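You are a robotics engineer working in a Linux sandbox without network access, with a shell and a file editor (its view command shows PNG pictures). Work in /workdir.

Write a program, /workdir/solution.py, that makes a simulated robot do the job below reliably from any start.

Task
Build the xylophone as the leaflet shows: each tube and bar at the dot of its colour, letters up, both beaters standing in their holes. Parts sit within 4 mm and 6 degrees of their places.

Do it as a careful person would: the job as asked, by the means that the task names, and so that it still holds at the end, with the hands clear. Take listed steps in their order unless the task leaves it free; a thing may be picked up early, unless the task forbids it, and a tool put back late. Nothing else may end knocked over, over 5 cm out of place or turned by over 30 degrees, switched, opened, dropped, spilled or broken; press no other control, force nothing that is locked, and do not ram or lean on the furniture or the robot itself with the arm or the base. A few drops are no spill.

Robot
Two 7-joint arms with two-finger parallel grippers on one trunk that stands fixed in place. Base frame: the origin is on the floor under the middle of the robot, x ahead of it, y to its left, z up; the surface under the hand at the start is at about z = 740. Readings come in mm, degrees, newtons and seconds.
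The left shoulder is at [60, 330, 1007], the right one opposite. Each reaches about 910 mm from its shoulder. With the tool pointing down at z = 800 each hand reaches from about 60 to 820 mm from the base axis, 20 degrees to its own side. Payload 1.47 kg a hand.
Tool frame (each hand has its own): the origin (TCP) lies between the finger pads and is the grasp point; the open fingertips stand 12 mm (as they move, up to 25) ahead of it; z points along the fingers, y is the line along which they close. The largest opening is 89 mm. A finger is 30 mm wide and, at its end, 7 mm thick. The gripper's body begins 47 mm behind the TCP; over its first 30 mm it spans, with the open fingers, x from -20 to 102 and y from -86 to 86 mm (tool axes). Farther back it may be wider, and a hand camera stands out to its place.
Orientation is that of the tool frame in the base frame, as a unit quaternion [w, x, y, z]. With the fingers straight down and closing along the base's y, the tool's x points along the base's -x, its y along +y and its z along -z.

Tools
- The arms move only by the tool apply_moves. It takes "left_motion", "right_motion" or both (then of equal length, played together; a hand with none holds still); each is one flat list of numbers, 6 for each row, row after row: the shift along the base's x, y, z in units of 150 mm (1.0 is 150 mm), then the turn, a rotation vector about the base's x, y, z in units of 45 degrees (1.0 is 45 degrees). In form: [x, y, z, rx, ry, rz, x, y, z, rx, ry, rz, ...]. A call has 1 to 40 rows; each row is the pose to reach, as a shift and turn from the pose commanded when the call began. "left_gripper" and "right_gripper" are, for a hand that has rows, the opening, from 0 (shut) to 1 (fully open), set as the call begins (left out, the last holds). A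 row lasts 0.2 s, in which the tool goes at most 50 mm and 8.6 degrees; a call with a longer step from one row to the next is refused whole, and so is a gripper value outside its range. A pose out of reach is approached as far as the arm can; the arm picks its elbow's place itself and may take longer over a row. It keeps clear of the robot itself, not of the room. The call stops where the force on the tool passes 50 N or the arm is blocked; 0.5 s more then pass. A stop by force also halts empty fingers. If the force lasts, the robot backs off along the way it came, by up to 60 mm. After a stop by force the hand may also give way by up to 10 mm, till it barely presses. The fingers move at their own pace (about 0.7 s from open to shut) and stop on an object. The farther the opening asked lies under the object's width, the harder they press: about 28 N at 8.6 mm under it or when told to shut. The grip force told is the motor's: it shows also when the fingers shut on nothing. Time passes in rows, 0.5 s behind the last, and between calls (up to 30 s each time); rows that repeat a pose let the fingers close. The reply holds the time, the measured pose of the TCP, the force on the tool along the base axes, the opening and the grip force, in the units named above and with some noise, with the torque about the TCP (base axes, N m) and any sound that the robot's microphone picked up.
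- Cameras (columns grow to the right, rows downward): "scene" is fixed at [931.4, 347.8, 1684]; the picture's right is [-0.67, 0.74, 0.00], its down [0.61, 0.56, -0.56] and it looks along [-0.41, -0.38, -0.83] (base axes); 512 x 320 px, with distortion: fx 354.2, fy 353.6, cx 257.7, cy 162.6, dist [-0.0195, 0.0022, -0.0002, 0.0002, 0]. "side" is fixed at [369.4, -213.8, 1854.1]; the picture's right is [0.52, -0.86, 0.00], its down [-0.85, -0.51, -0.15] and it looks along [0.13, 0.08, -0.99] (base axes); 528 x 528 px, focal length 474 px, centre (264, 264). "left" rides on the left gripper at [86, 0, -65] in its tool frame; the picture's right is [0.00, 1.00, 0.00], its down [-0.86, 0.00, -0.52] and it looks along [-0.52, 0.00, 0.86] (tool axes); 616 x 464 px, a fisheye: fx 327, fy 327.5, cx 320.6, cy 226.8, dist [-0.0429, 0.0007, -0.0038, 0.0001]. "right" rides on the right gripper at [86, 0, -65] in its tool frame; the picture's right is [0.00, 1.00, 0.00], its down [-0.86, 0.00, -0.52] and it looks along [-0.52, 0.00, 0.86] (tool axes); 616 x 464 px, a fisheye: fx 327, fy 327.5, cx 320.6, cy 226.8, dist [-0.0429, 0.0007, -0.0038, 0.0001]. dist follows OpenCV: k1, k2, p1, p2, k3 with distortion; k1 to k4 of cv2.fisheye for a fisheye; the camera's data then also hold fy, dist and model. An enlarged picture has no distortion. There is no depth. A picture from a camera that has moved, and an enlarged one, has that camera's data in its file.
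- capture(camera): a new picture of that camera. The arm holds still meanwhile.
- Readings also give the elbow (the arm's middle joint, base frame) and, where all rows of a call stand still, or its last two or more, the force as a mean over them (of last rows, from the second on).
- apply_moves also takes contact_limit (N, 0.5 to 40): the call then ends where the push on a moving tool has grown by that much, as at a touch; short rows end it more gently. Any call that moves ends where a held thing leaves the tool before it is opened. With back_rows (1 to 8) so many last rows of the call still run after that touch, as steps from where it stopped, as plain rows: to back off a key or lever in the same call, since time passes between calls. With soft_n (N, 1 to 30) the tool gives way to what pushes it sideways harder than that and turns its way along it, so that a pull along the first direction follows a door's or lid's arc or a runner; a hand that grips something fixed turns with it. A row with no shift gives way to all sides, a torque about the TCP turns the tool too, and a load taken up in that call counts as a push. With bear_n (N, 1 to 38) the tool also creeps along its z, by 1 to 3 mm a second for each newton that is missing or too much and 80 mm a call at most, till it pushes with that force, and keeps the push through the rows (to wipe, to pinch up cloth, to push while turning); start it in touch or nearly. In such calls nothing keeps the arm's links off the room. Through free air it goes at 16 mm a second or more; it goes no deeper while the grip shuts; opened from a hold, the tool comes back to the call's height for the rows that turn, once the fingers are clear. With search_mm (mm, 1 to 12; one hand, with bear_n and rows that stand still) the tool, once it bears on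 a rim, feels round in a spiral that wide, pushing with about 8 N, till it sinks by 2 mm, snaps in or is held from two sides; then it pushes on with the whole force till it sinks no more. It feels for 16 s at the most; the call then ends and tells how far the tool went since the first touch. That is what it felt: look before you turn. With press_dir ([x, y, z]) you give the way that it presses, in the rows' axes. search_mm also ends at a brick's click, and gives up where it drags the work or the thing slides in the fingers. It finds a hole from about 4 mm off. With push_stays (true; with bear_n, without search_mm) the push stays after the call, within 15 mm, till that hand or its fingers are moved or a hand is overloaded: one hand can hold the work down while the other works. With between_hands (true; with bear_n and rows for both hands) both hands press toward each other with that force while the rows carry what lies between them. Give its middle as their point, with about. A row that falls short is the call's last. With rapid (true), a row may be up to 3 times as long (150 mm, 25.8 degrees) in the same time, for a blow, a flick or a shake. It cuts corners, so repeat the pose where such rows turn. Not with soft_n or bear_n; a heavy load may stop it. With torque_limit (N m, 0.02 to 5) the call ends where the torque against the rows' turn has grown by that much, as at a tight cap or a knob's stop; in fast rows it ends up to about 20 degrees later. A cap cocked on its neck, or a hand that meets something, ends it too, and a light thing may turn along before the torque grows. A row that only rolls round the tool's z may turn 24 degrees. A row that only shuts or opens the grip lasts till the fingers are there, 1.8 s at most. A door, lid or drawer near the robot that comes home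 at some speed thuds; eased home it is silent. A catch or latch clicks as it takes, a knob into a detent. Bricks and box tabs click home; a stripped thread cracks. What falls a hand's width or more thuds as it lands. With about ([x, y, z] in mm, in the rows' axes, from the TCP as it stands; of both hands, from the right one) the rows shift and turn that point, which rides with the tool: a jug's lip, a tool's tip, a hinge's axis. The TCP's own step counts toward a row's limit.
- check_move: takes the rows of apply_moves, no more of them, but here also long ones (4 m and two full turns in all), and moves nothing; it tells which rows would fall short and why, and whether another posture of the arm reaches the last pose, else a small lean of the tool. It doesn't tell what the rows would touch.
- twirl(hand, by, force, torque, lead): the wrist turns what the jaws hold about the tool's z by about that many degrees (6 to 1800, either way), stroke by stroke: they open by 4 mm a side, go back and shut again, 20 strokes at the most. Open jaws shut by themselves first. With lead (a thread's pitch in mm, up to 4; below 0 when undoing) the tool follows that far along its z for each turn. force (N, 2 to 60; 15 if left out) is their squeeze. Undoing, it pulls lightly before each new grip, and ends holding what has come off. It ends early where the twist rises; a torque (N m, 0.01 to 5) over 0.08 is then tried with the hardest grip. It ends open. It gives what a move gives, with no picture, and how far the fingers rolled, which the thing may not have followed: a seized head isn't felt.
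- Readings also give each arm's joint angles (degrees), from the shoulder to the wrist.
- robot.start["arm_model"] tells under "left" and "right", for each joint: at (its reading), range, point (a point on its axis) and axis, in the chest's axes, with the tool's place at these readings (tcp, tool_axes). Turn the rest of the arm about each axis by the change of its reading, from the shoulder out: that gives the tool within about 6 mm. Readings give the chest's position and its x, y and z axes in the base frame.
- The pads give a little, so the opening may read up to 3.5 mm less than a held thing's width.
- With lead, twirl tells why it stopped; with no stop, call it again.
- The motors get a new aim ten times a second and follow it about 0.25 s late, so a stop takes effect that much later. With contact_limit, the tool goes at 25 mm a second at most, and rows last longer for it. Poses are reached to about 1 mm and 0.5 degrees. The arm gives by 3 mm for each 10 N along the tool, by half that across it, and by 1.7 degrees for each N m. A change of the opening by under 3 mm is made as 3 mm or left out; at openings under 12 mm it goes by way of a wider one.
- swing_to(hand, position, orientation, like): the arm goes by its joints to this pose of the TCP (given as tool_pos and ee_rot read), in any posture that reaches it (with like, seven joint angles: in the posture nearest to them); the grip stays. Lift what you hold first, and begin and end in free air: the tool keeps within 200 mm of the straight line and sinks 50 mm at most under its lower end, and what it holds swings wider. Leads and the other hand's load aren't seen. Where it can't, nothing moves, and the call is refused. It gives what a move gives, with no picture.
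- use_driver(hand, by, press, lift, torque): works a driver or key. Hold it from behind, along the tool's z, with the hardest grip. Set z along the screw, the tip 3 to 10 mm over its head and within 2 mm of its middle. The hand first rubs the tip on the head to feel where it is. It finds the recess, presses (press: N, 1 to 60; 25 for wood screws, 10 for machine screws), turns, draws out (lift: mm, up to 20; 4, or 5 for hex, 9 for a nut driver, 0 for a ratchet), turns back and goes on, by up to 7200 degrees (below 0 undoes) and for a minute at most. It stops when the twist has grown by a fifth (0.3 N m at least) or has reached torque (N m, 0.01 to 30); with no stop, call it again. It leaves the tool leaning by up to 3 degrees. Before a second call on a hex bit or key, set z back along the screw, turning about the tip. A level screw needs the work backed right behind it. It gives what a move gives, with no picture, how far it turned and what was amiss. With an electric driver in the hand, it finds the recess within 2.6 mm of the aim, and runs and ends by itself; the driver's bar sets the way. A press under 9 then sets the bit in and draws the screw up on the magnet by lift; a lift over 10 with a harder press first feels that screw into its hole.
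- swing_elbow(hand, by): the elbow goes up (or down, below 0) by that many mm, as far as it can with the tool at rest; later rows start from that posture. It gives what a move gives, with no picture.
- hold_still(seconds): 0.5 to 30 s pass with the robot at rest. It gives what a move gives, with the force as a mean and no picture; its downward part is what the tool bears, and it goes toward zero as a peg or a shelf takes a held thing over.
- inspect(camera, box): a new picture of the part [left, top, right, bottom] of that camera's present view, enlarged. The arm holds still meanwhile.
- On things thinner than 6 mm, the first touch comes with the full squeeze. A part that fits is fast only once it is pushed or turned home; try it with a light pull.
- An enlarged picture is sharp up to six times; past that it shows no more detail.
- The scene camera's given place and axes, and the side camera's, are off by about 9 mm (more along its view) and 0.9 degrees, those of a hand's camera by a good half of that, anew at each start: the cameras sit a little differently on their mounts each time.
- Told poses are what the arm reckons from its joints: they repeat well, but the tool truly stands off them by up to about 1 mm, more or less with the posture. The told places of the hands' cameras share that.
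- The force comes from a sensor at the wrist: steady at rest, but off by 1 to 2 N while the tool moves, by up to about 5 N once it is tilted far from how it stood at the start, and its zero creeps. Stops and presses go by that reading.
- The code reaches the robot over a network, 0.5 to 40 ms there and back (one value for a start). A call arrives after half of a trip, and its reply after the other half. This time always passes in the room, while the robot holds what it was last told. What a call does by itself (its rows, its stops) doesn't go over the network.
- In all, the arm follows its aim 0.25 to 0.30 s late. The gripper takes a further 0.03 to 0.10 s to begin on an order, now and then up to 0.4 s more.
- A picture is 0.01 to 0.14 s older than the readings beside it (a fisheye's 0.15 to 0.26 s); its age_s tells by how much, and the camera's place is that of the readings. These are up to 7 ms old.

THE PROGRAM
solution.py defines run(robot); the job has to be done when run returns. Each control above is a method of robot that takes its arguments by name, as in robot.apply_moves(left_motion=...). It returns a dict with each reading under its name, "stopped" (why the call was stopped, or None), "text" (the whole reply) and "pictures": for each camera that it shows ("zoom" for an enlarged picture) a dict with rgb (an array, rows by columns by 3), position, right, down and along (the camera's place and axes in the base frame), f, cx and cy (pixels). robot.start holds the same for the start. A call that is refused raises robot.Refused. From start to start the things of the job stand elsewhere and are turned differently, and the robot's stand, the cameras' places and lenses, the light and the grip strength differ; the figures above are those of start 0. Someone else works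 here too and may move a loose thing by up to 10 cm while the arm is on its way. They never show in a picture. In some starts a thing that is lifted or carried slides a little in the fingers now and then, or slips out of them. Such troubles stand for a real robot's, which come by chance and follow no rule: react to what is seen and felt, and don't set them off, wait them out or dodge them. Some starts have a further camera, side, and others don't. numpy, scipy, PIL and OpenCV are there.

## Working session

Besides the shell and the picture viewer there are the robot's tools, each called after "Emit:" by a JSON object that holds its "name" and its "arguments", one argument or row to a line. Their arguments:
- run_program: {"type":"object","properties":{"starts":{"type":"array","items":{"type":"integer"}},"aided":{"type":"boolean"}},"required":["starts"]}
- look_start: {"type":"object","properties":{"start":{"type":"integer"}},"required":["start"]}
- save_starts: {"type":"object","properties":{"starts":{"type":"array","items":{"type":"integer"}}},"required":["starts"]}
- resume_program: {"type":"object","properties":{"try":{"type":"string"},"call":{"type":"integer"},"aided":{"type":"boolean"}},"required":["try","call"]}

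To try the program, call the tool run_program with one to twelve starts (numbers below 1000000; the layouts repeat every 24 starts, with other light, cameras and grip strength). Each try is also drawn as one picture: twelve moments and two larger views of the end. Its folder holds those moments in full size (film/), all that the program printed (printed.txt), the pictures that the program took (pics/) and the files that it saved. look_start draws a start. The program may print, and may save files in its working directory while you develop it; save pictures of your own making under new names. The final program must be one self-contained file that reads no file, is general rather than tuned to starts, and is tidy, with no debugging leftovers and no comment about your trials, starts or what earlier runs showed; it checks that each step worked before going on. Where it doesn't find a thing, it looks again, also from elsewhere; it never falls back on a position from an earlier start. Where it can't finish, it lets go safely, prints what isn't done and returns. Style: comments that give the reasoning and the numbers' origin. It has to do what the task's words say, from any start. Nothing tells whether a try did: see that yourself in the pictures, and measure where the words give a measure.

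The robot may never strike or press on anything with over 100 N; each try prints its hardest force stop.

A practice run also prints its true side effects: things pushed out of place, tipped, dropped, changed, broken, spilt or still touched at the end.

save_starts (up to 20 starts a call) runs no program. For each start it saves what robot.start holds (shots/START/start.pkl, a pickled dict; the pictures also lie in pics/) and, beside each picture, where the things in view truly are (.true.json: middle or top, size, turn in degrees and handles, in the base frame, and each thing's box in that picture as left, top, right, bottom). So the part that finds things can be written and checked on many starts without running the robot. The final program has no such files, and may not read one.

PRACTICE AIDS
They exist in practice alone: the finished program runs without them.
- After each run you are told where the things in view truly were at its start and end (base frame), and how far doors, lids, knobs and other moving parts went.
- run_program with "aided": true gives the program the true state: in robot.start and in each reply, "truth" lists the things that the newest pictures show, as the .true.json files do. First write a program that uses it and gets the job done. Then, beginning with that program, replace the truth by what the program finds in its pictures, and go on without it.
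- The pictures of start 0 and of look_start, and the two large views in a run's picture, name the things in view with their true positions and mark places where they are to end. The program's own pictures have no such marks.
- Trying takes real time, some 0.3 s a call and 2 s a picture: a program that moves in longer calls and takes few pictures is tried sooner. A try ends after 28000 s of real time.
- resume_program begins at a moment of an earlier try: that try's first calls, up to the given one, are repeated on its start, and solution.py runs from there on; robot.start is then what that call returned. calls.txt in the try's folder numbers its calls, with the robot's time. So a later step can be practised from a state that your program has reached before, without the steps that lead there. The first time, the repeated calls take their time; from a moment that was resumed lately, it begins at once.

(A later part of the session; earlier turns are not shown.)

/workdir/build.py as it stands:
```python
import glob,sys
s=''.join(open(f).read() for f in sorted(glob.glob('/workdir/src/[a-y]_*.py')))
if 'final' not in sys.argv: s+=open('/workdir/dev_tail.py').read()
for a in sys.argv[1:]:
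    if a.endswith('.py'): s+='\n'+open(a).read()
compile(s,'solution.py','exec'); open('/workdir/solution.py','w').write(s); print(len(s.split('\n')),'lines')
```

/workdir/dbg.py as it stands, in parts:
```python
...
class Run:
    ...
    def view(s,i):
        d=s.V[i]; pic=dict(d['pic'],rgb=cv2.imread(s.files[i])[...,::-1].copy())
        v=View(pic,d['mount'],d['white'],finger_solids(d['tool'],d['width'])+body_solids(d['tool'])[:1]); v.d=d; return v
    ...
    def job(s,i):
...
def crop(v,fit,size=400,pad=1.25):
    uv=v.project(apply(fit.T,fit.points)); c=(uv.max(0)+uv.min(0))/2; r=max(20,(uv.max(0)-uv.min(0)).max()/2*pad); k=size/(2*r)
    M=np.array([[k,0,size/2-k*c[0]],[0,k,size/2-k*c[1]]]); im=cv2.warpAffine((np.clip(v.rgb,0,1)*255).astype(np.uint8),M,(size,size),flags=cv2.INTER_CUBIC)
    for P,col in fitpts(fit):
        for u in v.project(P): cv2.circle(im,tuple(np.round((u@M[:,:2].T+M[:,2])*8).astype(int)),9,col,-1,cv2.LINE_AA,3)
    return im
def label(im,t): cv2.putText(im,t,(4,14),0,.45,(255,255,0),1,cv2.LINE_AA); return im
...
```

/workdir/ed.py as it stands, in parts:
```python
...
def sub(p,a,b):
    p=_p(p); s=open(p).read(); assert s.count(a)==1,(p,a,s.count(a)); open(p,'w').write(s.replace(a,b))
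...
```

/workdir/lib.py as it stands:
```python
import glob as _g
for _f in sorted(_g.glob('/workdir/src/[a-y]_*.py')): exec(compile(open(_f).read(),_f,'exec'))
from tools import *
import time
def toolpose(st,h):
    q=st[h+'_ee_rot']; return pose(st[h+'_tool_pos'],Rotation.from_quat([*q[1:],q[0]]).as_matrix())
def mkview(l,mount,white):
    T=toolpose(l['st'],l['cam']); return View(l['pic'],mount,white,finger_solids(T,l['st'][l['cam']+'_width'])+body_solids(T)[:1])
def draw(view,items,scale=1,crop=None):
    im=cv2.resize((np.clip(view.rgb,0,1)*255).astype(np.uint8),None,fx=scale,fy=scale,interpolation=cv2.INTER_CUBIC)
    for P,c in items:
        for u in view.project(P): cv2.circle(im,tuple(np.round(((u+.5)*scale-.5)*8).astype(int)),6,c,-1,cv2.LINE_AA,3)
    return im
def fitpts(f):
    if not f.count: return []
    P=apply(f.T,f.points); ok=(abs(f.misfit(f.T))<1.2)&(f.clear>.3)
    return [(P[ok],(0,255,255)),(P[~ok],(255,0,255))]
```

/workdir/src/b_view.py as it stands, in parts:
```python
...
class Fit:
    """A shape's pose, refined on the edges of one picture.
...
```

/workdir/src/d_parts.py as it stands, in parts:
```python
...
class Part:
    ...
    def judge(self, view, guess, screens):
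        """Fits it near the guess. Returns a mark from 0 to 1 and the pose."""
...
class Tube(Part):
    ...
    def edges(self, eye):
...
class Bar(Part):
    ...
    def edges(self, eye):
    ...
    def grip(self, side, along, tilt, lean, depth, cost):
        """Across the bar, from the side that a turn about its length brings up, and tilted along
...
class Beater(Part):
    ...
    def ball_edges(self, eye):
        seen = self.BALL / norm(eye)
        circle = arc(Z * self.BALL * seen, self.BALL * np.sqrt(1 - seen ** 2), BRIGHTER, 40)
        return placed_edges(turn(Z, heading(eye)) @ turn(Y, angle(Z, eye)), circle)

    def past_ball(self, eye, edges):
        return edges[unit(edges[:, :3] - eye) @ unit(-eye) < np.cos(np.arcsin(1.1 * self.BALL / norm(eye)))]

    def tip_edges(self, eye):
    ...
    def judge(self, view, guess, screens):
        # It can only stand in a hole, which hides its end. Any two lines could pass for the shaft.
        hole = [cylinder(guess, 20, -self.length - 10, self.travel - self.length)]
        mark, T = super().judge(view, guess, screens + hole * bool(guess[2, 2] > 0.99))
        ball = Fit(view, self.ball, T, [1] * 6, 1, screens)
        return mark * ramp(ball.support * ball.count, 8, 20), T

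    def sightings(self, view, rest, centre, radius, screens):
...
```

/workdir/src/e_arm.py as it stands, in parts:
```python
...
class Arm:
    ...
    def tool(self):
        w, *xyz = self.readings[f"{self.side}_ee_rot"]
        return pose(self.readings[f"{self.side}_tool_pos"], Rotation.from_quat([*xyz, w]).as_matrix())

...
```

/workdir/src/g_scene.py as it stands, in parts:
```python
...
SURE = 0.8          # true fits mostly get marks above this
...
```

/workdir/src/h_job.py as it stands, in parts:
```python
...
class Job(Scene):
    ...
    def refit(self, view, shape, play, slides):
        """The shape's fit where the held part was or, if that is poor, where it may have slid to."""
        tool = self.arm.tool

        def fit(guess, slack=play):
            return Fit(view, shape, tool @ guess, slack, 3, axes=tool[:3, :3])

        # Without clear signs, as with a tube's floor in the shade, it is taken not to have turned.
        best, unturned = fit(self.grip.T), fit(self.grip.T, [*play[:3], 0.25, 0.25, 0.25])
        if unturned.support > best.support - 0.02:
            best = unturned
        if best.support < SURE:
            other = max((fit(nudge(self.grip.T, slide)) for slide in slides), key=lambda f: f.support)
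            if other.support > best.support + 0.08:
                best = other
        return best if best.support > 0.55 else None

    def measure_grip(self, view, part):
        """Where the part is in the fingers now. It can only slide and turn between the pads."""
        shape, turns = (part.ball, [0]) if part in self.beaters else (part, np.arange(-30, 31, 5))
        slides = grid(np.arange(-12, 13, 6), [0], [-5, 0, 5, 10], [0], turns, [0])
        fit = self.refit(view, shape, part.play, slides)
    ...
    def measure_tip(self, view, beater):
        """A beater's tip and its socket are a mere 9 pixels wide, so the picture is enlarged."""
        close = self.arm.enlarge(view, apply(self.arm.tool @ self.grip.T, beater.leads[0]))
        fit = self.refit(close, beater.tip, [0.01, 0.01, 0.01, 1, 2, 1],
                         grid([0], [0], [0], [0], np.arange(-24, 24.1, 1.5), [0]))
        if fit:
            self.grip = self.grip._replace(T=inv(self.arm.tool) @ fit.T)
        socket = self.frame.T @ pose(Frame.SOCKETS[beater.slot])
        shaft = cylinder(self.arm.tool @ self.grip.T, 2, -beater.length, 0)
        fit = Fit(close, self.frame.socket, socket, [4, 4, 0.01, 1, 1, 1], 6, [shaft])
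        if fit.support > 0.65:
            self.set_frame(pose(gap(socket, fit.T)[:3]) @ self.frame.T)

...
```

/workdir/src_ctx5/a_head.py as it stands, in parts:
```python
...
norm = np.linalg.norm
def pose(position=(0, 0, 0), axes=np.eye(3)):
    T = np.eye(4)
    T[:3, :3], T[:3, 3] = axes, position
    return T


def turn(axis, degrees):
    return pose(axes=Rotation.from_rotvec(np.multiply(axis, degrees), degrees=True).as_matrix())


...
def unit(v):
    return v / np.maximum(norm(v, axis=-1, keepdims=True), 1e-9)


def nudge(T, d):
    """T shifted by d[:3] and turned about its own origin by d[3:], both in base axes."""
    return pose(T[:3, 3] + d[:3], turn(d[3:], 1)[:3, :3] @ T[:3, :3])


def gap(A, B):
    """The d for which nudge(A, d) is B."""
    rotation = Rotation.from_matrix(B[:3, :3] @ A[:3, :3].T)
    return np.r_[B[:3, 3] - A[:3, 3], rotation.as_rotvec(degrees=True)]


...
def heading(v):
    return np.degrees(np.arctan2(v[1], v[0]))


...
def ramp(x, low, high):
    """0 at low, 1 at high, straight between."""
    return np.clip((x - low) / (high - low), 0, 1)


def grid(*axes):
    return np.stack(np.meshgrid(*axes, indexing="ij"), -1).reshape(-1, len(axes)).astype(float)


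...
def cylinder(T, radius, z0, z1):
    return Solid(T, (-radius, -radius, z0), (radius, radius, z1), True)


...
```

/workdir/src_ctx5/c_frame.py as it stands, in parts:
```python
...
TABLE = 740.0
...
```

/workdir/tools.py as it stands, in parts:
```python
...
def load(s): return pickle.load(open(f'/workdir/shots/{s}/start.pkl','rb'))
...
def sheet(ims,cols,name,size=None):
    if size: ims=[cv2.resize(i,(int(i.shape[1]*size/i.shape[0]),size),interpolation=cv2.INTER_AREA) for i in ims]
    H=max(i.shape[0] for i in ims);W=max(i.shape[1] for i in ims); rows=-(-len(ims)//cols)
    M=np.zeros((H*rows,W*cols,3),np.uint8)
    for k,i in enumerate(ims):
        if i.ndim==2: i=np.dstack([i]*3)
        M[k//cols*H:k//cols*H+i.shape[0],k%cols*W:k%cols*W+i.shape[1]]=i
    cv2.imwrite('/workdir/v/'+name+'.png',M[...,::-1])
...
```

```bash
cd /workdir && awk '/it doesn.t go in/{f=1} f' runs/018_start44/log.txt | grep -v "^ spot\|^ frame True" | grep -B0 -A3 "PICK\|let go\|DRAG" | grep -v "^--" | sed 's/ q \[[^]]*\]//; s/stopped in row.*/STOP/' | cut -c1-140 | head -70
```

```text
 let go [472 168 791] tilt 72
  #463 l apply n8  [425.2, 138.3, 1097.1] F [0.8, 0.2, -0.6] w 30.9 t 782.1 
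  #464 l swing n0  [430.2, 450.3, 1100.3] F [1.5, 0.1, -0.2] w 30.9 t 784.1 
  #465 l apply n2 {'left_gripper': 1.0} [429.5, 449.2, 1100.6] F [1.4, -0.2, 0.0] w 88.8 t 785.1 
 PICK 3.6 l az-94 tilt-24 lean-5 open 40 direct
  #492 l apply n14 {'contact_limit': 6, 'left_gripper': 0.44} [486.8, 156.1, 781.0] F [-0.5, 0.1, 0.6] w 39.3 t 865.2 STOP
  #493 l apply n2  [487.0, 156.4, 783.2] F [0.6, 0.1, -0.5] w 39.3 t 866.2 
  #494 l apply n3 {'left_gripper': 0.0} [488.5, 153.3, 787.3] F [0.5, -2.0, 6.1] w 0.0 t 867.8 
 PICK 6.7 l az88 tilt28 lean0 open 40 direct
  #509 l apply n15 {'contact_limit': 6, 'left_gripper': 0.44} [498.6, 159.2, 783.2] F [0.4, -0.4, -0.3] w 39.6 t 904.5 STOP
SETBACK #509 the fingers met something on the way down
  #510 l apply n3 {'left_gripper': 0.51} [498.7, 159.2, 783.3] F [0.6, -0.2, -0.7] w 45.6 t 905.9 
 PICK 5.7 l az-92 tilt-24 lean-0 open 23 direct
  #524 l apply n14 {'contact_limit': 6, 'left_gripper': 0.26} [499.5, 201.2, 784.1] F [-0.1, -0.5, 0.3] w 22.8 t 931.3 STOP
SETBACK #524 the fingers met something on the way down
  #525 l apply n3 {'left_gripper': 0.4} [499.6, 201.2, 784.1] F [0.5, -0.2, -0.8] w 35.7 t 932.6 
 PICK 10.8 l az-93 tilt-25 lean-1 open 40 direct
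  #557 l apply n15 {'contact_limit': 6, 'left_gripper': 0.44} [497.9, 160.2, 782.7] F [0.6, -0.5, -0.3] w 39.9 t 1024.7 STOP
SETBACK #557 the fingers met something on the way down
  #558 l apply n3 {'left_gripper': 0.52} [497.6, 160.9, 782.8] F [0.7, -0.6, -0.6] w 45.9 t 1026.1 
 PICK 12.9 l az88 tilt27 lean0 open 40 direct
  #572 l apply n13 {'contact_limit': 6, 'left_gripper': 0.44} [497.9, 159.5, 783.2] F [0.2, -0.5, 0.4] w 39.3 t 1060.7 STOP
SETBACK #572 the fingers met something on the way down
  #573 l apply n3 {'left_gripper': 0.51} [498.0, 159.5, 783.2] F [0.7, -0.4, -0.5] w 45.3 t 1062.0 
 PICK 14.3 l az-92 tilt-26 lean-0 open 23 direct
  #587 l apply n15 {'contact_limit': 6, 'left_gripper': 0.26} [499.4, 203.1, 784.1] F [0.6, -0.9, 0.3] w 22.5 t 1088.4 STOP
SETBACK #587 the fingers met something on the way down
  #588 l apply n3 {'left_gripper': 0.4} [499.3, 203.4, 784.1] F [0.6, -0.6, -0.2] w 35.7 t 1089.8 
 PICK 13.6 r az5 tilt57 lean0 open 40 direct
  #632 r apply n14 {'contact_limit': 6, 'right_gripper': 0.44} [483.5, 160.9, 775.4] F [0.4, -0.5, -0.7] w 39.6 t 1227.4 STOP
SETBACK #632 the fingers met something on the way down
  #633 r apply n3 {'right_gripper': 0.51} [483.6, 160.9, 775.4] F [0.7, -0.6, -0.6] w 45.6 t 1228.8 
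 PICK 6.7 l az-90 tilt-44 lean-1 open 23 direct
  #691 l apply n14 {'contact_limit': 6, 'left_gripper': 0.26} [495.9, 194.4, 785.5] F [0.0, -0.2, -0.9] w 23.1 t 1447.4 
  #692 l apply n3 {'left_gripper': 0.0} [495.9, 194.5, 785.5] F [-0.1, -0.2, -1.1] w 0.0 t 1448.7 
SETBACK #692 the fingers shut to 0 mm, not 7
 PICK 5.5 l az-131 tilt-26 lean1 open 40 direct
  #717 l apply n15 {'contact_limit': 6, 'left_gripper': 0.44} [497.0, 158.0, 783.6] F [-0.6, 0.1, 1.2] w 39.6 t 1513.1 STOP
SETBACK #717 the fingers met something on the way down
  #718 l apply n3 {'left_gripper': 0.51} [497.0, 157.9, 783.6] F [0.3, 0.1, -0.7] w 45.6 t 1514.5 
 PICK 7.1 l az-94 tilt-23 lean21 open 23 direct
  #735 l apply n13 {'contact_limit': 6, 'left_gripper': 0.26} [513.5, 199.8, 788.0] F [-0.7, -0.7, -1.0] w 22.8 t 1543.7 STOP
SETBACK #735 the fingers met something on the way down
  #736 l apply n3 {'left_gripper': 0.4} [513.8, 199.8, 788.6] F [-0.7, 0.0, 1.2] w 35.7 t 1545.1 
 PICK 7.0 l az88 tilt24 lean24 open 40 direct
  #750 l apply n13 {'contact_limit': 6, 'left_gripper': 0.44} [486.9, 163.2, 780.2] F [0.7, -0.1, -0.6] w 39.3 t 1571.3 
  #751 l apply n3 {'left_gripper': 0.0} [486.8, 158.3, 786.0] F [-2.1, -3.8, 8.9] w 0.0 t 1573.1 
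SETBACK #751 the fingers shut to 0 mm, not 24
 PICK 7.8 l az-90 tilt-23 lean-24 open 23 direct
  #775 l apply n14 {'contact_limit': 6, 'left_gripper': 0.26} [492.2, 200.2, 776.3] F [-0.4, 0.1, 1.4] w 22.8 t 1622.6 
  #776 l apply n3 {'left_gripper': 0.0} [493.0, 199.1, 778.6] F [-0.4, 1.4, 7.7] w 0.0 t 1624.4 
SETBACK #776 the fingers shut to 0 mm, not 7
 PICK 12.3 l az-94 tilt-28 lean1 open 40 direct
  #848 l apply n13 {'contact_limit': 6, 'left_gripper': 0.44} [506.5, 152.0, 784.0] F [-1.1, 0.3, 1.5] w 39.9 t 1934.3 STOP
SETBACK #848 the fingers met something on the way down
  #849 l apply n3 {'left_gripper': 0.52} [506.5, 152.0, 784.0] F [-0.1, 0.3, -0.5] w 45.9 t 1935.7 
 PICK 8.6 l az-148 tilt-14 lean9 open 23 STAGE
  #900 l apply n14 {'contact_limit': 6, 'left_gripper': 0.26} [525.8, 165.2, 804.2] F [0.3, 0.0, 0.1] w 22.8 t 2117.4 
  #901 l apply n3 {'left_gripper': 0.0} [525.9, 165.2, 805.3] F [0.3, 0.0, -0.1] w 0.0 t 2119.0 
SETBACK #901 the fingers shut to 0 mm, not 7
 PICK 8.0 l az47 tilt75 lean10 open 23 direct
  #928 l apply n14 {'contact_limit': 6, 'left_gripper': 0.26} [515.5, 180.7, 782.2] F [0.4, 0.5, -0.3] w 22.8 t 2207.0 
  #929 l apply n3 {'left_gripper': 0.0} [515.4, 180.7, 782.2] F [0.2, 0.5, -0.3] w 0.0 t 2208.6 
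SETBACK #929 the fingers shut to 0 mm, not 7
```

```bash
cd /workdir && awk '/it doesn.t go in/{f=1} f' runs/018_start44/log.txt | grep "^ close\|PICK" | head -50 | cut -c1-100; ls runs/018_start44; cat runs/018_start44/printed.txt | tail -5
```

```text
 close v123 0.0 False 
 close v125 0.68 [489 162 752] 
 close v126 0.87 [488 162 754] 
 close v127 0.97 [489 162 753] 
 close v128 0.95 [488 157 757] 
 PICK 3.6 l az-94 tilt-24 lean-5 open 40 direct
 close v130 0.88 [498 162 753] 
 PICK 6.7 l az88 tilt28 lean0 open 40 direct
 close v132 0.85 [498 159 757] 
 PICK 5.7 l az-92 tilt-24 lean-0 open 23 direct
 close v134 0.68 [497 161 753] 
 close v135 0.32 False 
 close v137 0.84 [496 164 761] 
 close v138 0.84 [497 160 755] 
 close v139 0.83 [498 162 752] 
 PICK 10.8 l az-93 tilt-25 lean-1 open 40 direct
 close v141 0.78 [497 162 755] 
 PICK 12.9 l az88 tilt27 lean0 open 40 direct
 close v143 0.88 [498 161 753] 
 PICK 14.3 l az-92 tilt-26 lean-0 open 23 direct
 close v145 0.85 [497 153 760] 
 close v146 0.82 [497 160 754] 
 close v147 0.9 [497 157 757] 
 close v148 0.8 [495 163 763] 
 close v149 0.03 False 
 close v151 0.87 [496 162 761] 
 close v152 0.61 [498 162 754] 
 close v153 0.82 [496 162 755] 
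 PICK 13.6 r az5 tilt57 lean0 open 40 direct
 close v155 0.64 [500 161 755] 
 close v156 0.58 False 
 close v158 0.86 [497 163 759] 
 close v159 0.81 [494 164 764] 
 close v160 0.0 False 
 close v162 0.85 [497 162 754] 
 close v163 0.61 [497 156 757] 
 close v164 0.2 False 
 close v166 0.8 [498 162 753] 
 close v167 0.92 [498 161 753] 
 PICK 6.7 l az-90 tilt-44 lean-1 open 23 direct
 close v169 0.91 [497 154 761] 
 close v170 0.85 [495 163 761] 
 close v171 0.82 [498 161 753] 
 close v172 0.81 [497 161 753] 
 PICK 5.5 l az-131 tilt-26 lean1 open 40 direct
 close v174 0.89 [498 158 756] 
 close v175 0.9 [500 158 761] 
 PICK 7.1 l az-94 tilt-23 lean21 open 23 direct
 close v177 0.83 [494 164 762] 
 PICK 7.0 l az88 tilt24 lean24 open 40 direct
calls.txt
film
film.png
log.pkl
log.txt
pics
printed.txt
solution.py
beater 2: no hand has room and reach to take it
beater 2: no hand has room and reach to take it
beater 2: no hand has room and reach to take it
beater 2: no hand has room and reach to take it
Not in place: beater 2
```

```bash
cd /workdir && export OMP_NUM_THREADS=1 && python3 dbg.py 018_start44 125: 128: 130: 132: 143: 153:
```

```text
(no output)
```

View /workdir/v/a.png

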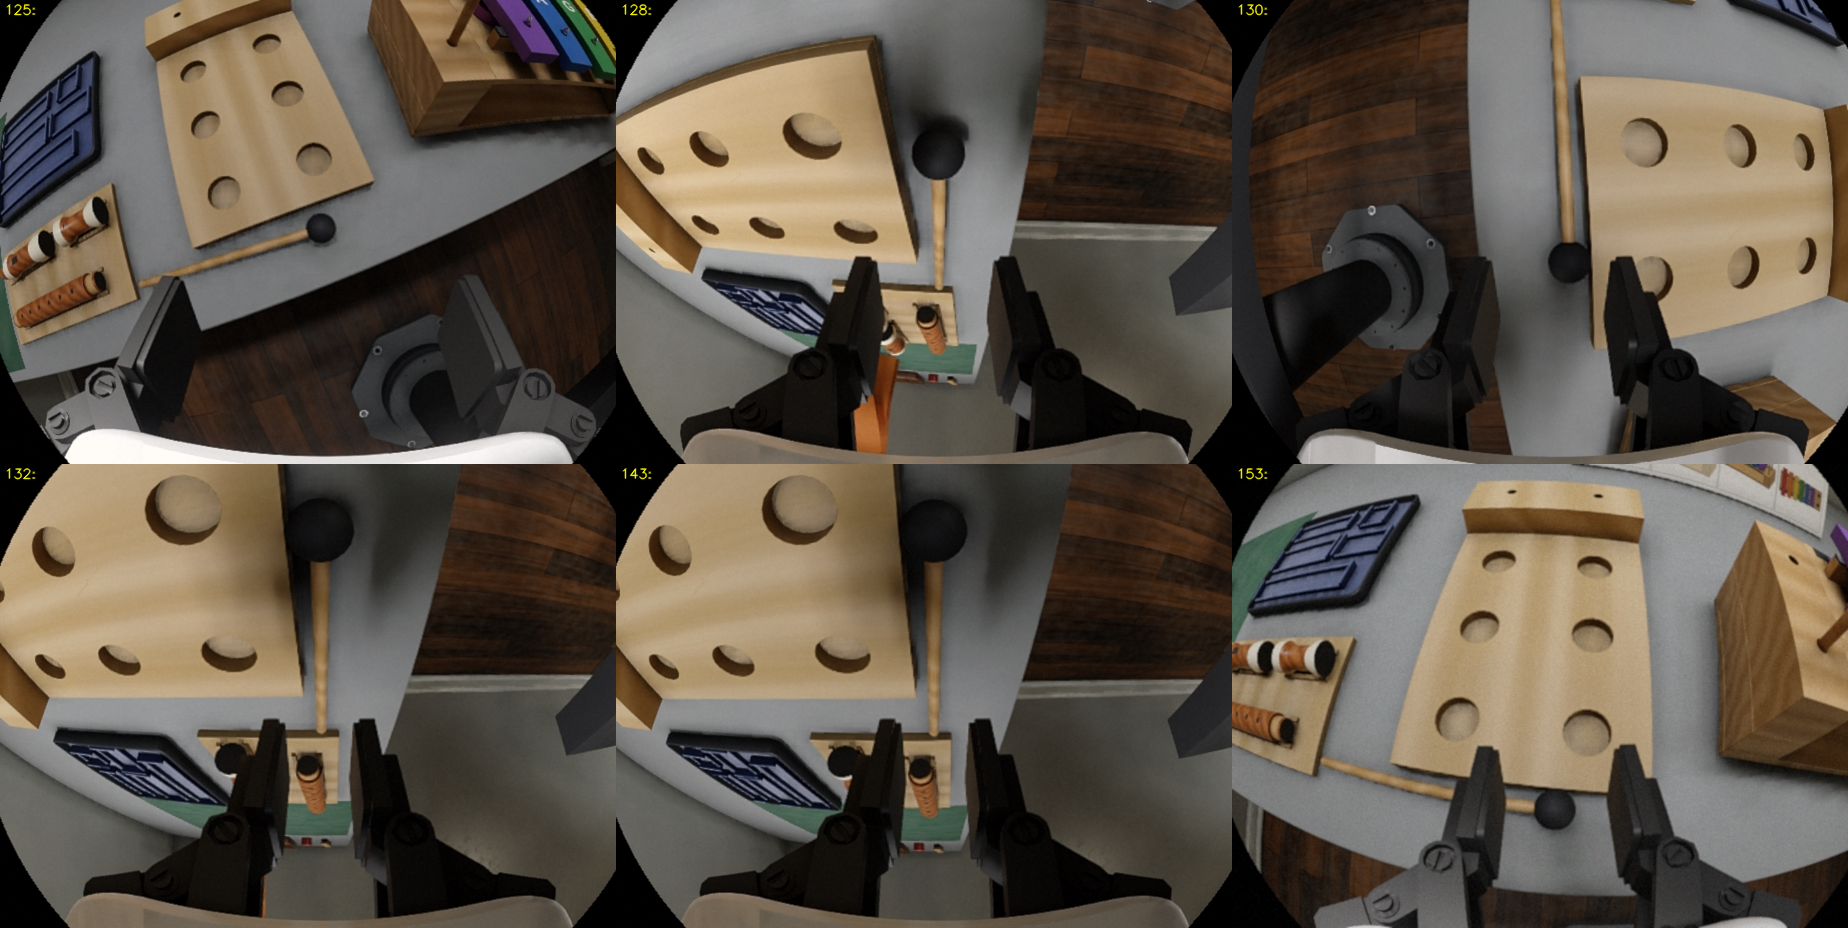

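```bash
cd /workdir && python3 - <<'EOF'
import json,glob
for s in (0,20):
    seen={}
    for f in glob.glob(f'shots/{s}/pics/*.true.json')+glob.glob(f'shots/{s}/*.true.json'):
        d=json.load(open(f))
        items=d if isinstance(d,list) else d.get('things',d)
        for x in items:
            seen[x['name']+str(x.get('centre'))]={k:v for k,v in x.items() if k!='box'}
    for v in seen.values():
        if s==0 or 'resonator' in v['name'] or 'beater' in v['name']: print(s,v)
EOF
```

```text
0 {'name': 'xylophone frame', 'centre': [599.0, -98.0, 810.0], 'size': [340.0, 140.0, 140.0], 'yaw': 172.0, 'tilt': 0, 'foot_top_z': [740.0, 880.0]}
0 {'name': 'red resonator', 'centre': [635.0, 275.0, 788.0], 'size': [33.0, 33.0, 86.0], 'yaw': -90.0, 'tilt': 0, 'foot_top_z': [745.0, 831.0]}
0 {'name': 'red bar', 'centre': [564.0, -357.0, 760.0], 'size': [32.0, 190.0, 14.0], 'yaw': 176.0, 'tilt': 0, 'foot_top_z': [753.0, 767.0]}
0 {'name': 'orange resonator', 'centre': [513.0, 97.0, 778.0], 'size': [33.0, 33.0, 77.0], 'yaw': 161.0, 'tilt': 0, 'foot_top_z': [740.0, 817.0]}
0 {'name': 'orange bar', 'centre': [745.0, -377.0, 760.0], 'size': [32.0, 179.0, 14.0], 'yaw': -180.0, 'tilt': 0, 'foot_top_z': [753.0, 767.0]}
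0 {'name': 'yellow resonator', 'centre': [635.0, 195.0, 779.0], 'size': [33.0, 33.0, 68.0], 'yaw': -90.0, 'tilt': 0, 'foot_top_z': [745.0, 813.0]}
0 {'name': 'yellow bar', 'centre': [455.0, -379.0, 760.0], 'size': [32.0, 169.0, 14.0], 'yaw': -180.0, 'tilt': 0, 'foot_top_z': [753.0, 767.0]}
0 {'name': 'green resonator', 'centre': [588.0, 329.0, 769.0], 'size': [33.0, 33.0, 57.0], 'yaw': -123.0, 'tilt': 0, 'foot_top_z': [740.0, 797.0]}
0 {'name': 'green bar', 'centre': [629.0, -378.0, 760.0], 'size': [32.0, 155.0, 14.0], 'yaw': -180.0, 'tilt': 0, 'foot_top_z': [753.0, 767.0]}
0 {'name': 'blue resonator', 'centre': [495.0, 275.0, 771.0], 'size': [33.0, 33.0, 51.0], 'yaw': -90.0, 'tilt': 0, 'foot_top_z': [745.0, 796.0]}
0 {'name': 'blue bar', 'centre': [513.0, -379.0, 760.0], 'size': [32.0, 147.0, 14.0], 'yaw': -180.0, 'tilt': 0, 'foot_top_z': [753.0, 767.0]}
0 {'name': 'purple resonator', 'centre': [647.0, 112.0, 761.0], 'size': [33.0, 33.0, 43.0], 'yaw': -58.0, 'tilt': 0, 'foot_top_z': [740.0, 783.0]}
0 {'name': 'purple bar', 'centre': [687.0, -377.0, 760.0], 'size': [32.0, 134.0, 14.0], 'yaw': -180.0, 'tilt': 0, 'foot_top_z': [753.0, 767.0]}
0 {'name': 'xylophone beater', 'centre': [707.0, 276.0, 838.0], 'size': [24.0, 24.0, 185.0], 'yaw': -90.0, 'tilt': 2, 'foot_top_z': [745.0, 930.0]}
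0 {'name': 'xylophone beater', 'centre': [705.0, 195.0, 838.0], 'size': [24.0, 24.0, 185.0], 'yaw': -90.0, 'tilt': 0, 'foot_top_z': [745.0, 930.0]}
0 {'name': 'tube board', 'centre': [595.0, 235.0, 762.0], 'size': [160.0, 270.0, 45.0], 'yaw': -90.0, 'tilt': 0, 'foot_top_z': [740.0, 785.0]}
20 {'name': 'red resonator', 'centre': [605.0, 279.0, 783.0], 'size': [33.0, 33.0, 86.0], 'yaw': -24.0, 'tilt': 0, 'foot_top_z': [740.0, 826.0]}
20 {'name': 'orange resonator', 'centre': [544.0, 146.0, 783.0], 'size': [33.0, 33.0, 77.0], 'yaw': -91.0, 'tilt': 0, 'foot_top_z': [745.0, 822.0]}
20 {'name': 'yellow resonator', 'centre': [684.0, 143.0, 779.0], 'size': [33.0, 33.0, 68.0], 'yaw': -91.0, 'tilt': 0, 'foot_top_z': [745.0, 813.0]}
20 {'name': 'green resonator', 'centre': [616.0, 224.0, 774.0], 'size': [33.0, 33.0, 57.0], 'yaw': -91.0, 'tilt': 0, 'foot_top_z': [745.0, 802.0]}
20 {'name': 'blue resonator', 'centre': [546.0, 226.0, 771.0], 'size': [33.0, 33.0, 51.0], 'yaw': -91.0, 'tilt': 0, 'foot_top_z': [745.0, 796.0]}
20 {'name': 'purple resonator', 'centre': [749.0, 46.0, 761.0], 'size': [33.0, 33.0, 43.0], 'yaw': -44.0, 'tilt': 0, 'foot_top_z': [740.0, 783.0]}
20 {'name': 'xylophone beater', 'centre': [757.0, 223.0, 838.0], 'size': [24.0, 24.0, 185.0], 'yaw': -91.0, 'tilt': 2, 'foot_top_z': [745.0, 930.0]}
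20 {'name': 'xylophone beater', 'centre': [754.0, 142.0, 838.0], 'size': [24.0, 24.0, 185.0], 'yaw': -91.0, 'tilt': 0, 'foot_top_z': [745.0, 930.0]}
```

```bash
cd /workdir && python3 - <<'EOF'
import json,glob,collections
import numpy as np
names=collections.defaultdict(dict)
for s in range(24):
    for f in glob.glob(f'shots/{s}/pics/*.true.json')+glob.glob(f'shots/{s}/*.true.json'):
        d=json.load(open(f))
        items=d if isinstance(d,list) else d.get('things',d)
        for x in items: names[x['name']][(s,tuple(x.get('centre',[])))]=x
print({k:len(v) for k,v in names.items()})
for s in range(24):
    b=[v for (t,_),v in names['tube board'].items() if t==s]
    be=[v['centre'][:2] for (t,_),v in names['xylophone beater'].items() if t==s]
    r=[(v['centre'],v['size'],v['yaw']) for n in names if 'rack' in n for (t,_),v in names[n].items() if t==s]
    print(s,b and (b[0]['centre'][:2],b[0]['yaw']),be,r)
EOF
```

```text
{'xylophone frame': 24, 'red resonator': 24, 'red bar': 24, 'orange resonator': 24, 'orange bar': 24, 'yellow resonator': 24, 'yellow bar': 24, 'green resonator': 24, 'green bar': 24, 'blue resonator': 24, 'blue bar': 24, 'purple resonator': 24, 'purple bar': 24, 'xylophone beater': 48, 'tube board': 5, 'recorder middle joint': 7, 'bar board': 9, 'recorder head joint': 2}
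0 ([595.0, 235.0], -90.0) [[707.0, 276.0], [705.0, 195.0]] []
1 [] [[705.0, 325.0], [705.0, 245.0]] []
2 [] [[768.0, 327.0], [769.0, 247.0]] []
3 [] [[705.0, 325.0], [705.0, 245.0]] []
4 ([545.0, 385.0], -90.0) [[657.0, 426.0], [655.0, 344.0]] []
5 [] [[723.0, 377.0], [723.0, 295.0]] []
6 ([595.0, 285.0], -90.0) [[707.0, 326.0], [705.0, 244.0]] []
7 ([595.0, 285.0], -90.0) [[707.0, 327.0], [705.0, 244.0]] []
8 [] [[623.0, 331.0], [625.0, 251.0]] []
9 [] [[664.0, 326.0], [664.0, 246.0]] []
10 [] [[711.0, 324.0], [711.0, 242.0]] []
11 [] [[775.0, 426.0], [772.0, 346.0]] []
12 [] [[757.0, 327.0], [755.0, 245.0]] []
13 [] [[767.0, 331.0], [769.0, 250.0]] []
14 [] [[757.0, 427.0], [755.0, 345.0]] []
15 [] [[757.0, 276.0], [755.0, 194.0]] []
16 [] [[624.0, 349.0], [615.0, 267.0]] []
17 [] [[655.0, 324.0], [655.0, 245.0]] []
18 [] [[705.0, 374.0], [705.0, 295.0]] []
19 [] [[728.0, 313.0], [744.0, 234.0]] []
20 [] [[757.0, 223.0], [754.0, 142.0]] []
21 [] [[707.0, 327.0], [705.0, 244.0]] []
22 ([613.0, 175.0], -87.0) [[722.0, 223.0], [725.0, 141.0]] []
23 [] [[755.0, 275.0], [755.0, 195.0]] []
```

```bash
cd /workdir && awk '/INSTALL orange bar/{f=1} f' runs/018_start71/log.txt | grep -v "^ spot" | head -32 | cut -c1-170; grep CAL runs/018_start71/log.txt
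```

```text
INSTALL orange bar call 231 cpu 96
  #232 r apply n4  [778.6, -36.8, 1028.7] F [0.0, -0.1, 0.3] w 41.7 q [10, 51, 13, 43, 15, 62, -83] t 427.5 
  #233 r swing n0  [783.7, -310.1, 1021.6] F [0.5, -0.4, 0.1] w 41.7 q [-8, 48, 14, 43, 1, 76, -98] t 428.7 
  #234 r apply n6 {'right_gripper': 0.57} [808.9, -304.7, 838.3] F [0.3, -0.3, 0.9] w 50.3 q [-8, 57, 13, 56, 0, 53, -100] t 430.6 
  #235 VIEW 52
 close v52 0.99 [830 -303 765] 
 PICK 7.7 r az96 tilt10 lean15 open 51 direct
  #236 r apply n14 {'contact_limit': 6, 'right_gripper': 0.57} [823.6, -306.4, 782.2] F [0.5, -0.2, 0.6] w 50.3 q [-7, 66, 13, 49, 0, 50, -101] t 434.8 
  #237 r apply n3 {'right_gripper': 0.0} [823.6, -306.3, 782.4] F [0.7, 0.2, 0.7] w 33.9 q [-7, 66, 13, 49, 0, 50, -101] t 436.3 
  #238 r apply n4  [823.6, -306.1, 811.8] F [0.0, -0.1, -0.5] w 33.5 q [-7, 64, 13, 49, 0, 53, -100] t 437.7 
  #239 r apply n22  [758.9, -49.9, 964.6] F [0.7, -2.7, 3.2] w 32.0 q [11, 46, 14, 58, -1, 55, -73] t 442.6 
  #240 r apply n2  [757.4, -41.4, 967.3] F [0.9, -7.7, 5.9] w 32.0 q [12, 46, 14, 57, -2, 56, -70] t 443.6 
SETBACK #240 the arm doesn't reach there
  #241 r apply n22  [727.8, 4.1, 945.1] F [0.1, 0.0, 0.1] w 0.0 q [16, 43, 13, 66, -2, 49, -62] t 445.4 stopped in row 5 (right hand): the held thing left the tool
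   TEXT ['heard: thud']
SETBACK #241 the right arm was stopped: stopped in row 5 (right hand): the held thing left the tool
  #242 r apply n3 {'right_gripper': 0.4} [727.8, 4.1, 945.1] F [0.6, 0.2, -0.1] w 35.9 q [16, 43, 13, 66, -2, 49, -62] t 446.9 
  #243 r apply n3  [711.9, 5.3, 1003.4] F [0.2, 0.3, -0.1] w 35.9 q [17, 38, 13, 65, -2, 55, -61] t 448.2 
  #244 r apply n2  [711.9, 4.8, 1023.4] F [0.4, 0.0, 0.7] w 35.9 q [17, 38, 13, 61, -2, 59, -60] t 449.1 
  #245 r swing n0  [633.1, -47.6, 1017.6] F [0.6, 0.2, 0.2] w 35.9 q [-21, 17, 51, 106, -24, 33, 16] t 451.4 
  #246 r apply n2 {'right_gripper': 1.0} [634.0, -48.5, 1016.7] F [0.4, -0.1, 0.0] w 88.9 q [-21, 17, 51, 106, -24, 33, 16] t 452.3 
  #247 VIEW 53
 frame False 0.2 382 [0 0 0 0 0 0]
  #248 r swing n0  [554.1, -134.5, 1117.8] F [0.8, 0.3, 0.1] w 88.9 q [-21, -16, 38, 117, 16, 45, -11] t 454.8 
  #249 r apply n2 {'right_gripper': 1.0} [552.6, -134.3, 1118.0] F [0.7, 0.0, 0.1] w 88.9 q [-21, -16, 38, 117, 16, 45, -11] t 455.7 
  #250 VIEW 54
  #251 r swing n0  [699.3, -9.6, 1013.5] F [0.3, 0.3, 0.0] w 88.9 q [-7, 34, 45, 84, -35, 42, 20] t 459.6 
  #252 r apply n2 {'right_gripper': 1.0} [699.5, -9.6, 1010.3] F [0.7, 0.6, 0.1] w 88.9 q [-7, 34, 45, 84, -35, 41, 20] t 460.6 
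  #253 VIEW 55
 SPOT v55 orange bar 0.69 [534 220 886] 
  #254 r swing n0  [429.4, -450.2, 1100.4] F [0.2, -0.2, 0.3] w 88.9 q [-22, -35, 0, 135, 11, 58, -26] t 492.8 
  #255 r apply n2 {'right_gripper': 1.0} [430.0, -450.2, 1100.4] F [-0.2, 0.4, -0.3] w 88.9 q [-22, -35, 0, 135, 11, 57, -27] t 493.8 
CAL right [-0.95 -1.01 -2.65 0.07 0.46 0.31] frame [669.3 -29.7 838] -179.7
CAL left [5.4 -0.61 -5.76 -0.09 0.25 -0.17] frame [669.9 -29.7 838] -179.9
```

```bash
cd /workdir && export OMP_NUM_THREADS=1 && sed -n 234,244p runs/018_start71/calls.txt | cut -c1-100; python3 dbg.py 018_start71 52: 53: 54: ; ls runs/018_start71/film
```

```text
234 430.6 s apply_moves
235 430.6 s capture
236 434.8 s apply_moves
237 436.3 s apply_moves
238 437.7 s apply_moves
239 442.6 s apply_moves
240 443.6 s apply_moves
241 445.4 s apply_moves
242 446.9 s apply_moves
243 448.2 s apply_moves
244 449.1 s apply_moves
00_0s.png
01_36s.png
02_73s.png
03_145s.png
04_184s.png
05_255s.png
06_319s.png
07_460s.png
08_606s.png
09_876s.png
10_1028s.png
11_1201s.png
```

View /workdir/v/a.png

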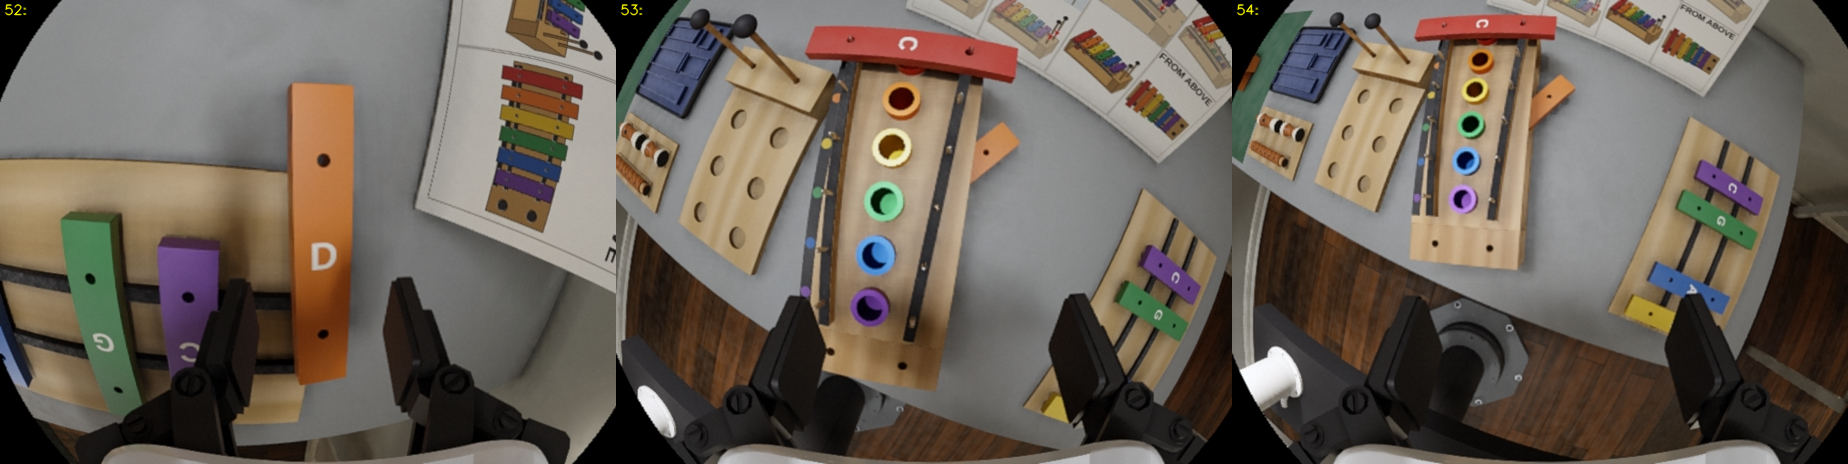

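```bash
cd /workdir && for d in runs/01[6-8]_start*; do echo -n "${d#runs/} "; awk '/^INSTALL beater/{printf " |B "} /PICK/{p=$5" "$6} /^ tip/{if(p){printf "(%s) ", p; p=""}; printf "%s ", $10} /peck/{if(b)printf "%s ", ($2=="in"?"IN":"x")} /^INSTALL beater/{b=1}' $d/log.txt | cut -c1-210; echo; done | grep -v '^$'
```

```text
016_start24  |B (tilt15 lean1) 0.64 0.92 IN  |B (tilt15 lean0) 0.57 0.96 IN 
016_start25  |B (tilt24 lean-0) 0.57 0.91 IN  |B (tilt24 lean0) 0.81 0.90 IN 
016_start30  |B (tilt62 lean1) 0.53 0.71 x 0.83 0.63 IN  |B (tilt61 lean0) 0.70 0.70 IN x x x x x x x x x x x x x x x x x x x IN x x x x x x x x x IN  |B 
016_start34  |B (tilt61 lean0) 0.72 0.95 IN  |B (tilt24 lean1) 0.60 0.88 IN 
016_start35  |B (tilt24 lean0) 0.73 0.90 IN  |B (tilt61 lean0) 0.75 0.74 0.78 0.77 0.77 0.78 0.76 0.78 IN (tilt-15 lean14) 0.82 0.98 IN x x x x x x x x x x x x x x x x x x x x x x x x 
016_start39  |B (tilt15 lean-0) 0.64 0.91 IN  |B (tilt14 lean2) 0.62 0.95 IN 
016_start45  |B (tilt15 lean1) 0.40 0.79 IN  |B (tilt15 lean-1) 0.43 0.29 x 0.41 0.32 x 0.71 0.27 x 0.43 0.30 x 0.70 0.62 0.53 x 0.81 0.88 IN IN IN 
016_start47  |B (tilt15 lean-1) 0.67 0.91 IN  |B (tilt14 lean-0) 0.61 0.94 IN 
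017_start26  |B (tilt31 lean-0) 0.71 1.00 IN  |B (tilt61 lean-0) 0.76 0.94 IN 
017_start36  |B (tilt15 lean1) 0.65 0.98 IN  |B (tilt15 lean0) 0.63 0.87 IN 
017_start37  |B (tilt15 lean1) 0.67 1.00 IN  |B (tilt15 lean-0) 0.60 0.94 IN 
017_start38  |B (tilt61 lean-0) 0.74 0.99 IN  |B (tilt59 lean-1) 0.69 1.00 IN IN 
017_start43  |B (tilt61 lean-0) 0.69 0.95 IN  |B (tilt61 lean-0) 0.65 0.97 IN 
017_start59  |B (tilt24 lean-0) 0.54 0.95 IN  |B (tilt31 lean0) 0.77 0.98 IN 
018_start42  |B (tilt24 lean-0) 0.72 0.93 IN  |B (tilt15 lean-0) 0.58 0.89 IN 
018_start44  |B (tilt24 lean-0) 0.71 0.99 IN  |B (tilt11 lean3) 0.42 0.40 x 0.48 0.39 x 0.41 0.39 x 0.40 0.42 x 0.35 0.44 x 0.39 0.46 x 0.40 0.42 x 0.38 0.41 x 0.40 0.38 x 0.38 0.39 x 0.36 0.37 x 0.42 0.38 x  |B 
018_start58  |B (tilt70 lean-9) 0.43 0.38 IN (tilt-13 lean-10) 0.75 0.94 IN  |B (tilt11 lean-3) 0.36 0.32 IN (tilt56 lean-0) 0.44 0.67 IN 
018_start61  |B (tilt15 lean1) 0.62 0.87 IN  |B (tilt15 lean-0) 0.54 0.93 IN 
018_start62  |B (tilt65 lean26) 0.53 0.49 IN (tilt-31 lean1) 0.91 0.98 IN  |B (tilt61 lean0) 0.48 0.50 x 0.46 0.41 x 0.49 0.41 x 0.43 0.40 x 0.99 0.91 IN 
018_start71  |B (tilt15 lean-0) 0.64 0.99 IN  |B (tilt15 lean-0) 0.61 0.95 IN 
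```

```bash
cd /workdir && cp -r src src_ctx6 && cat ed.py && cat > e1.py <<'EOF'
from ed import *
sub('d_parts','''        seen = self.BALL / norm(eye)
''','''        seen = min(self.BALL / norm(eye), 0.9)
''')
sub('d_parts','''        return edges[unit(edges[:, :3] - eye) @ unit(-eye) < np.cos(np.arcsin(1.1 * self.BALL / norm(eye)))]
''','''        way = unit(edges[:, :3] - eye)
        return edges[norm(np.cross(way, eye), axis=1) > 1.1 * self.BALL]
''')
sub('d_parts','''        # It can only stand in a hole, which hides its end. Any two lines could pass for the shaft.
        hole = [cylinder(guess, 20, -self.length - 10, self.travel - self.length)]
        mark, T = super().judge(view, guess, screens + hole * bool(guess[2, 2] > 0.99))
        ball = Fit(view, self.ball, T, [1] * 6, 1, screens)
        return mark * ramp(ball.support * ball.count, 8, 20), T
''','''        # It can only stand in a hole, which keeps it plumb and hides its end.
        if guess[2, 2] > 0.8:
            guess = guess if guess[2, 2] > 0.999 else pose(guess[:3, 3])
            screens = [*screens, cylinder(guess, 20, -self.length - 10, self.travel - self.length)]
        mark, T = super().judge(view, guess, screens)
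        ball = Fit(view, self.ball, T, [1] * 6, 1, screens)     # any two lines could pass for the shaft
        # On the table, its shadow makes the ball look larger, and so up to 12 mm higher, than it is.
        if abs(T[2, 2]) < 0.25 and T[2, 3] < TABLE + 26:
            sight = (T[:3, 3] - view.eye) / (T[2, 3] - view.eye[2])
            lying = turn(Z, heading(T[:3, 2])) @ self.attitudes[1]
            guess = pose(T[:3, 3] + sight * (TABLE + self.BALL - T[2, 3])) @ lying
            T = Fit(view, self, guess, [4, 4, 0.3, 0.3, 0.3, 4], 3, screens).T
        return mark * ramp(ball.support * ball.count, 8, 20), T
''')
sub('h_job','''        if best.support < SURE:
            other = max((fit(nudge(self.grip.T, slide)) for slide in slides), key=lambda f: f.support)
            if other.support > best.support + 0.08:
                best = other
        return best if best.support > 0.55 else None
''','''        if best.support < SURE:
            other = best
            for slide in sorted(slides, key=norm):
                other = max(other, fit(nudge(self.grip.T, slide)), key=lambda f: f.support)
                if other.support > 0.93:
                    break
            if other.support > best.support + 0.08:
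                best = other
        return best if best.support > 0.55 else None
''')
sub('h_job','''        fit = self.refit(close, beater.tip, [0.01, 0.01, 0.01, 1, 2, 1],
                         grid([0], [0], [0], [0], np.arange(-24, 24.1, 1.5), [0]))
''','''        # It may have swung between the pads, and stood a little aslant when it was taken.
        aslant = unit(np.cross(Y, self.grip.T[:3, 2]))
        turns = grid(np.arange(-24, 24.1, 1.5), np.arange(-4, 4.1, 1)) @ [Y, aslant]
        fit = self.refit(close, beater.tip, [0.01, 0.01, 0.01, 1, 2, 1], np.hstack([0 * turns, turns]))
''')
EOF
python3 e1.py && cat > t27.py <<'EOF'
from dbg import *
import time,re
# replay tip measurement on enlarged views
for name in sys.argv[1:]:
    r=Run(name); log=open(r.dir+'/log.txt').read(); out=[]
    ids=[int(x) for x in re.findall(r' tip v(\d+)',log)]
    for i in ids[:8]:
        J=r.job(i); v=r.view(i); b=J.beaters[0]; J.arm.enlarge=lambda *a:v
        fits=[]; old=J.refit
        def refit(*a): f=old(*a); fits.append(f); return f
        J.refit=refit; g=J.grip.T; t=time.process_time()
        J.measure_tip(None,b); d=gap(g,J.grip.T)[3:]
        out.append(f"{i}:{fits[0].support if fits[0] else 0:.2f}[{d[1]:.1f} {np.hypot(d[0],d[2]):.1f}]{time.process_time()-t:.0f}s")
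    print(name,' '.join(out),flush=True)
EOF
cat lib.py | head -20; export OMP_NUM_THREADS=1; python3 build.py >/dev/null; (python3 t27.py 018_start44 018_start58 018_start42 016_start24 016_start45 > o1.txt &  python3 t27.py 018_start62 018_start61 018_start71 016_start30 017_start59 > o2.txt; wait); cat o1.txt o2.txt
```

```text
def _p(p): return '/workdir/'+p if '.' in p else f'/workdir/src/{p}.py'
def sub(p,a,b):
    p=_p(p); s=open(p).read(); assert s.count(a)==1,(p,a,s.count(a)); open(p,'w').write(s.replace(a,b))
def between(p,a,b,new):
    p=_p(p); s=open(p).read(); i=s.index(a); j=s.index(b,i) if b else len(s); open(p,'w').write(s[:i]+new+s[j:])
import glob as _g
for _f in sorted(_g.glob('/workdir/src/[a-y]_*.py')): exec(compile(open(_f).read(),_f,'exec'))
from tools import *
import time
def toolpose(st,h):
    q=st[h+'_ee_rot']; return pose(st[h+'_tool_pos'],Rotation.from_quat([*q[1:],q[0]]).as_matrix())
def mkview(l,mount,white):
    T=toolpose(l['st'],l['cam']); return View(l['pic'],mount,white,finger_solids(T,l['st'][l['cam']+'_width'])+body_solids(T)[:1])
def draw(view,items,scale=1,crop=None):
    im=cv2.resize((np.clip(view.rgb,0,1)*255).astype(np.uint8),None,fx=scale,fy=scale,interpolation=cv2.INTER_CUBIC)
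    for P,c in items:
        for u in view.project(P): cv2.circle(im,tuple(np.round(((u+.5)*scale-.5)*8).astype(int)),6,c,-1,cv2.LINE_AA,3)
    return im
def fitpts(f):
    if not f.count: return []
    P=apply(f.T,f.points); ok=(abs(f.misfit(f.T))<1.2)&(f.clear>.3)
    return [(P[ok],(0,255,255)),(P[~ok],(255,0,255))]
018_start44 66:0.71[-0.0 0.4]3s 68:0.99[-0.1 0.0]0s 74:1.00[11.3 1.9]1s 76:0.87[11.3 1.9]3s 78:0.89[10.6 1.9]3s 80:0.71[10.6 1.9]3s 82:0.79[9.5 2.0]3s 84:0.67[9.4 2.0]3s
018_start58 85:0.58[0.2 5.9]2s 87:0.00[0.0 0.0]2s 98:0.75[-4.3 0.1]1s 100:0.94[-0.2 0.1]0s 106:0.69[12.4 3.1]3s 108:0.85[12.4 3.1]3s 114:0.00[0.0 0.0]3s 116:0.69[-0.3 0.7]3s
018_start42 66:0.72[-0.3 0.0]3s 68:0.93[0.0 0.0]0s 72:0.58[-0.1 0.2]4s 74:0.89[0.0 0.2]0s
016_start24 65:0.64[-1.6 0.2]4s 67:0.92[0.2 0.0]0s 71:0.71[-1.3 5.1]4s 73:0.96[-0.0 0.0]0s
016_start45 161:0.00[0.0 0.0]4s 163:0.81[-1.2 0.3]0s 167:0.68[6.7 1.7]4s 169:0.64[14.3 2.9]4s 171:0.70[6.7 1.5]4s 173:0.61[-2.7 2.9]4s 175:0.71[7.0 1.0]4s 177:0.62[15.5 2.4]4s
018_start62 144:0.00[0.0 0.0]3s 146:0.00[0.0 0.0]2s 175:0.92[-6.2 0.8]2s 177:0.98[0.0 0.0]0s 181:0.84[-1.0 2.2]2s 183:0.00[0.0 0.0]2s 185:0.78[-1.8 2.1]3s 187:0.63[-18.9 3.5]2s
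018_start61 73:0.62[-1.1 0.8]4s 75:0.87[-0.0 0.0]0s 79:0.73[-0.2 5.3]4s 81:0.93[-0.4 0.3]0s
018_start71 98:0.82[-23.3 4.5]4s 100:0.99[-0.0 0.1]0s 104:0.71[-1.5 4.8]4s 106:0.95[-0.0 0.1]0s
016_start30 90:0.00[0.0 0.0]3s 92:0.70[-0.5 0.1]3s 94:0.83[-0.4 0.1]0s 96:0.63[-0.1 0.1]3s 100:0.67[1.1 0.3]3s 102:0.70[-0.9 0.1]2s
017_start59 88:0.66[-0.7 0.2]3s 90:0.98[-0.7 0.4]0s 94:0.77[0.8 0.3]2s 96:0.98[0.1 0.1]0s
```

```bash
cd /workdir && export OMP_NUM_THREADS=1 && cat > t26.py <<'EOF'
from dbg import *
# beater tip views: run view... draws the enlarged picture with the fit from the believed pose
ims=[]; r=None
for a in sys.argv[1:]:
    if not a.isdigit() or a.startswith('0'): r=Run(a); continue
    i=int(a); v=r.view(i); d=v.d; b=BY['beater 1']; tool=d['tool']
    g=r.V[i+2]['grip'] if i+2<len(r.V) and r.V[i+2]['grip'] else d['grip']
    f=Fit(v,b.tip,tool@g[0],[0.01,0.01,0.01,1,2,1],3,axes=tool[:3,:3])
    ims.append(label(crop(v,f,400,2.2),f'{i} {f.support:.2f} n{f.count}'))
sheet(ims,4,'a')
EOF
python3 t26.py 016_start24 65 71 018_start71 98 104 018_start42 72 016_start45 161 018_start62 181 016_start30 90
```

```text
(no output)
```

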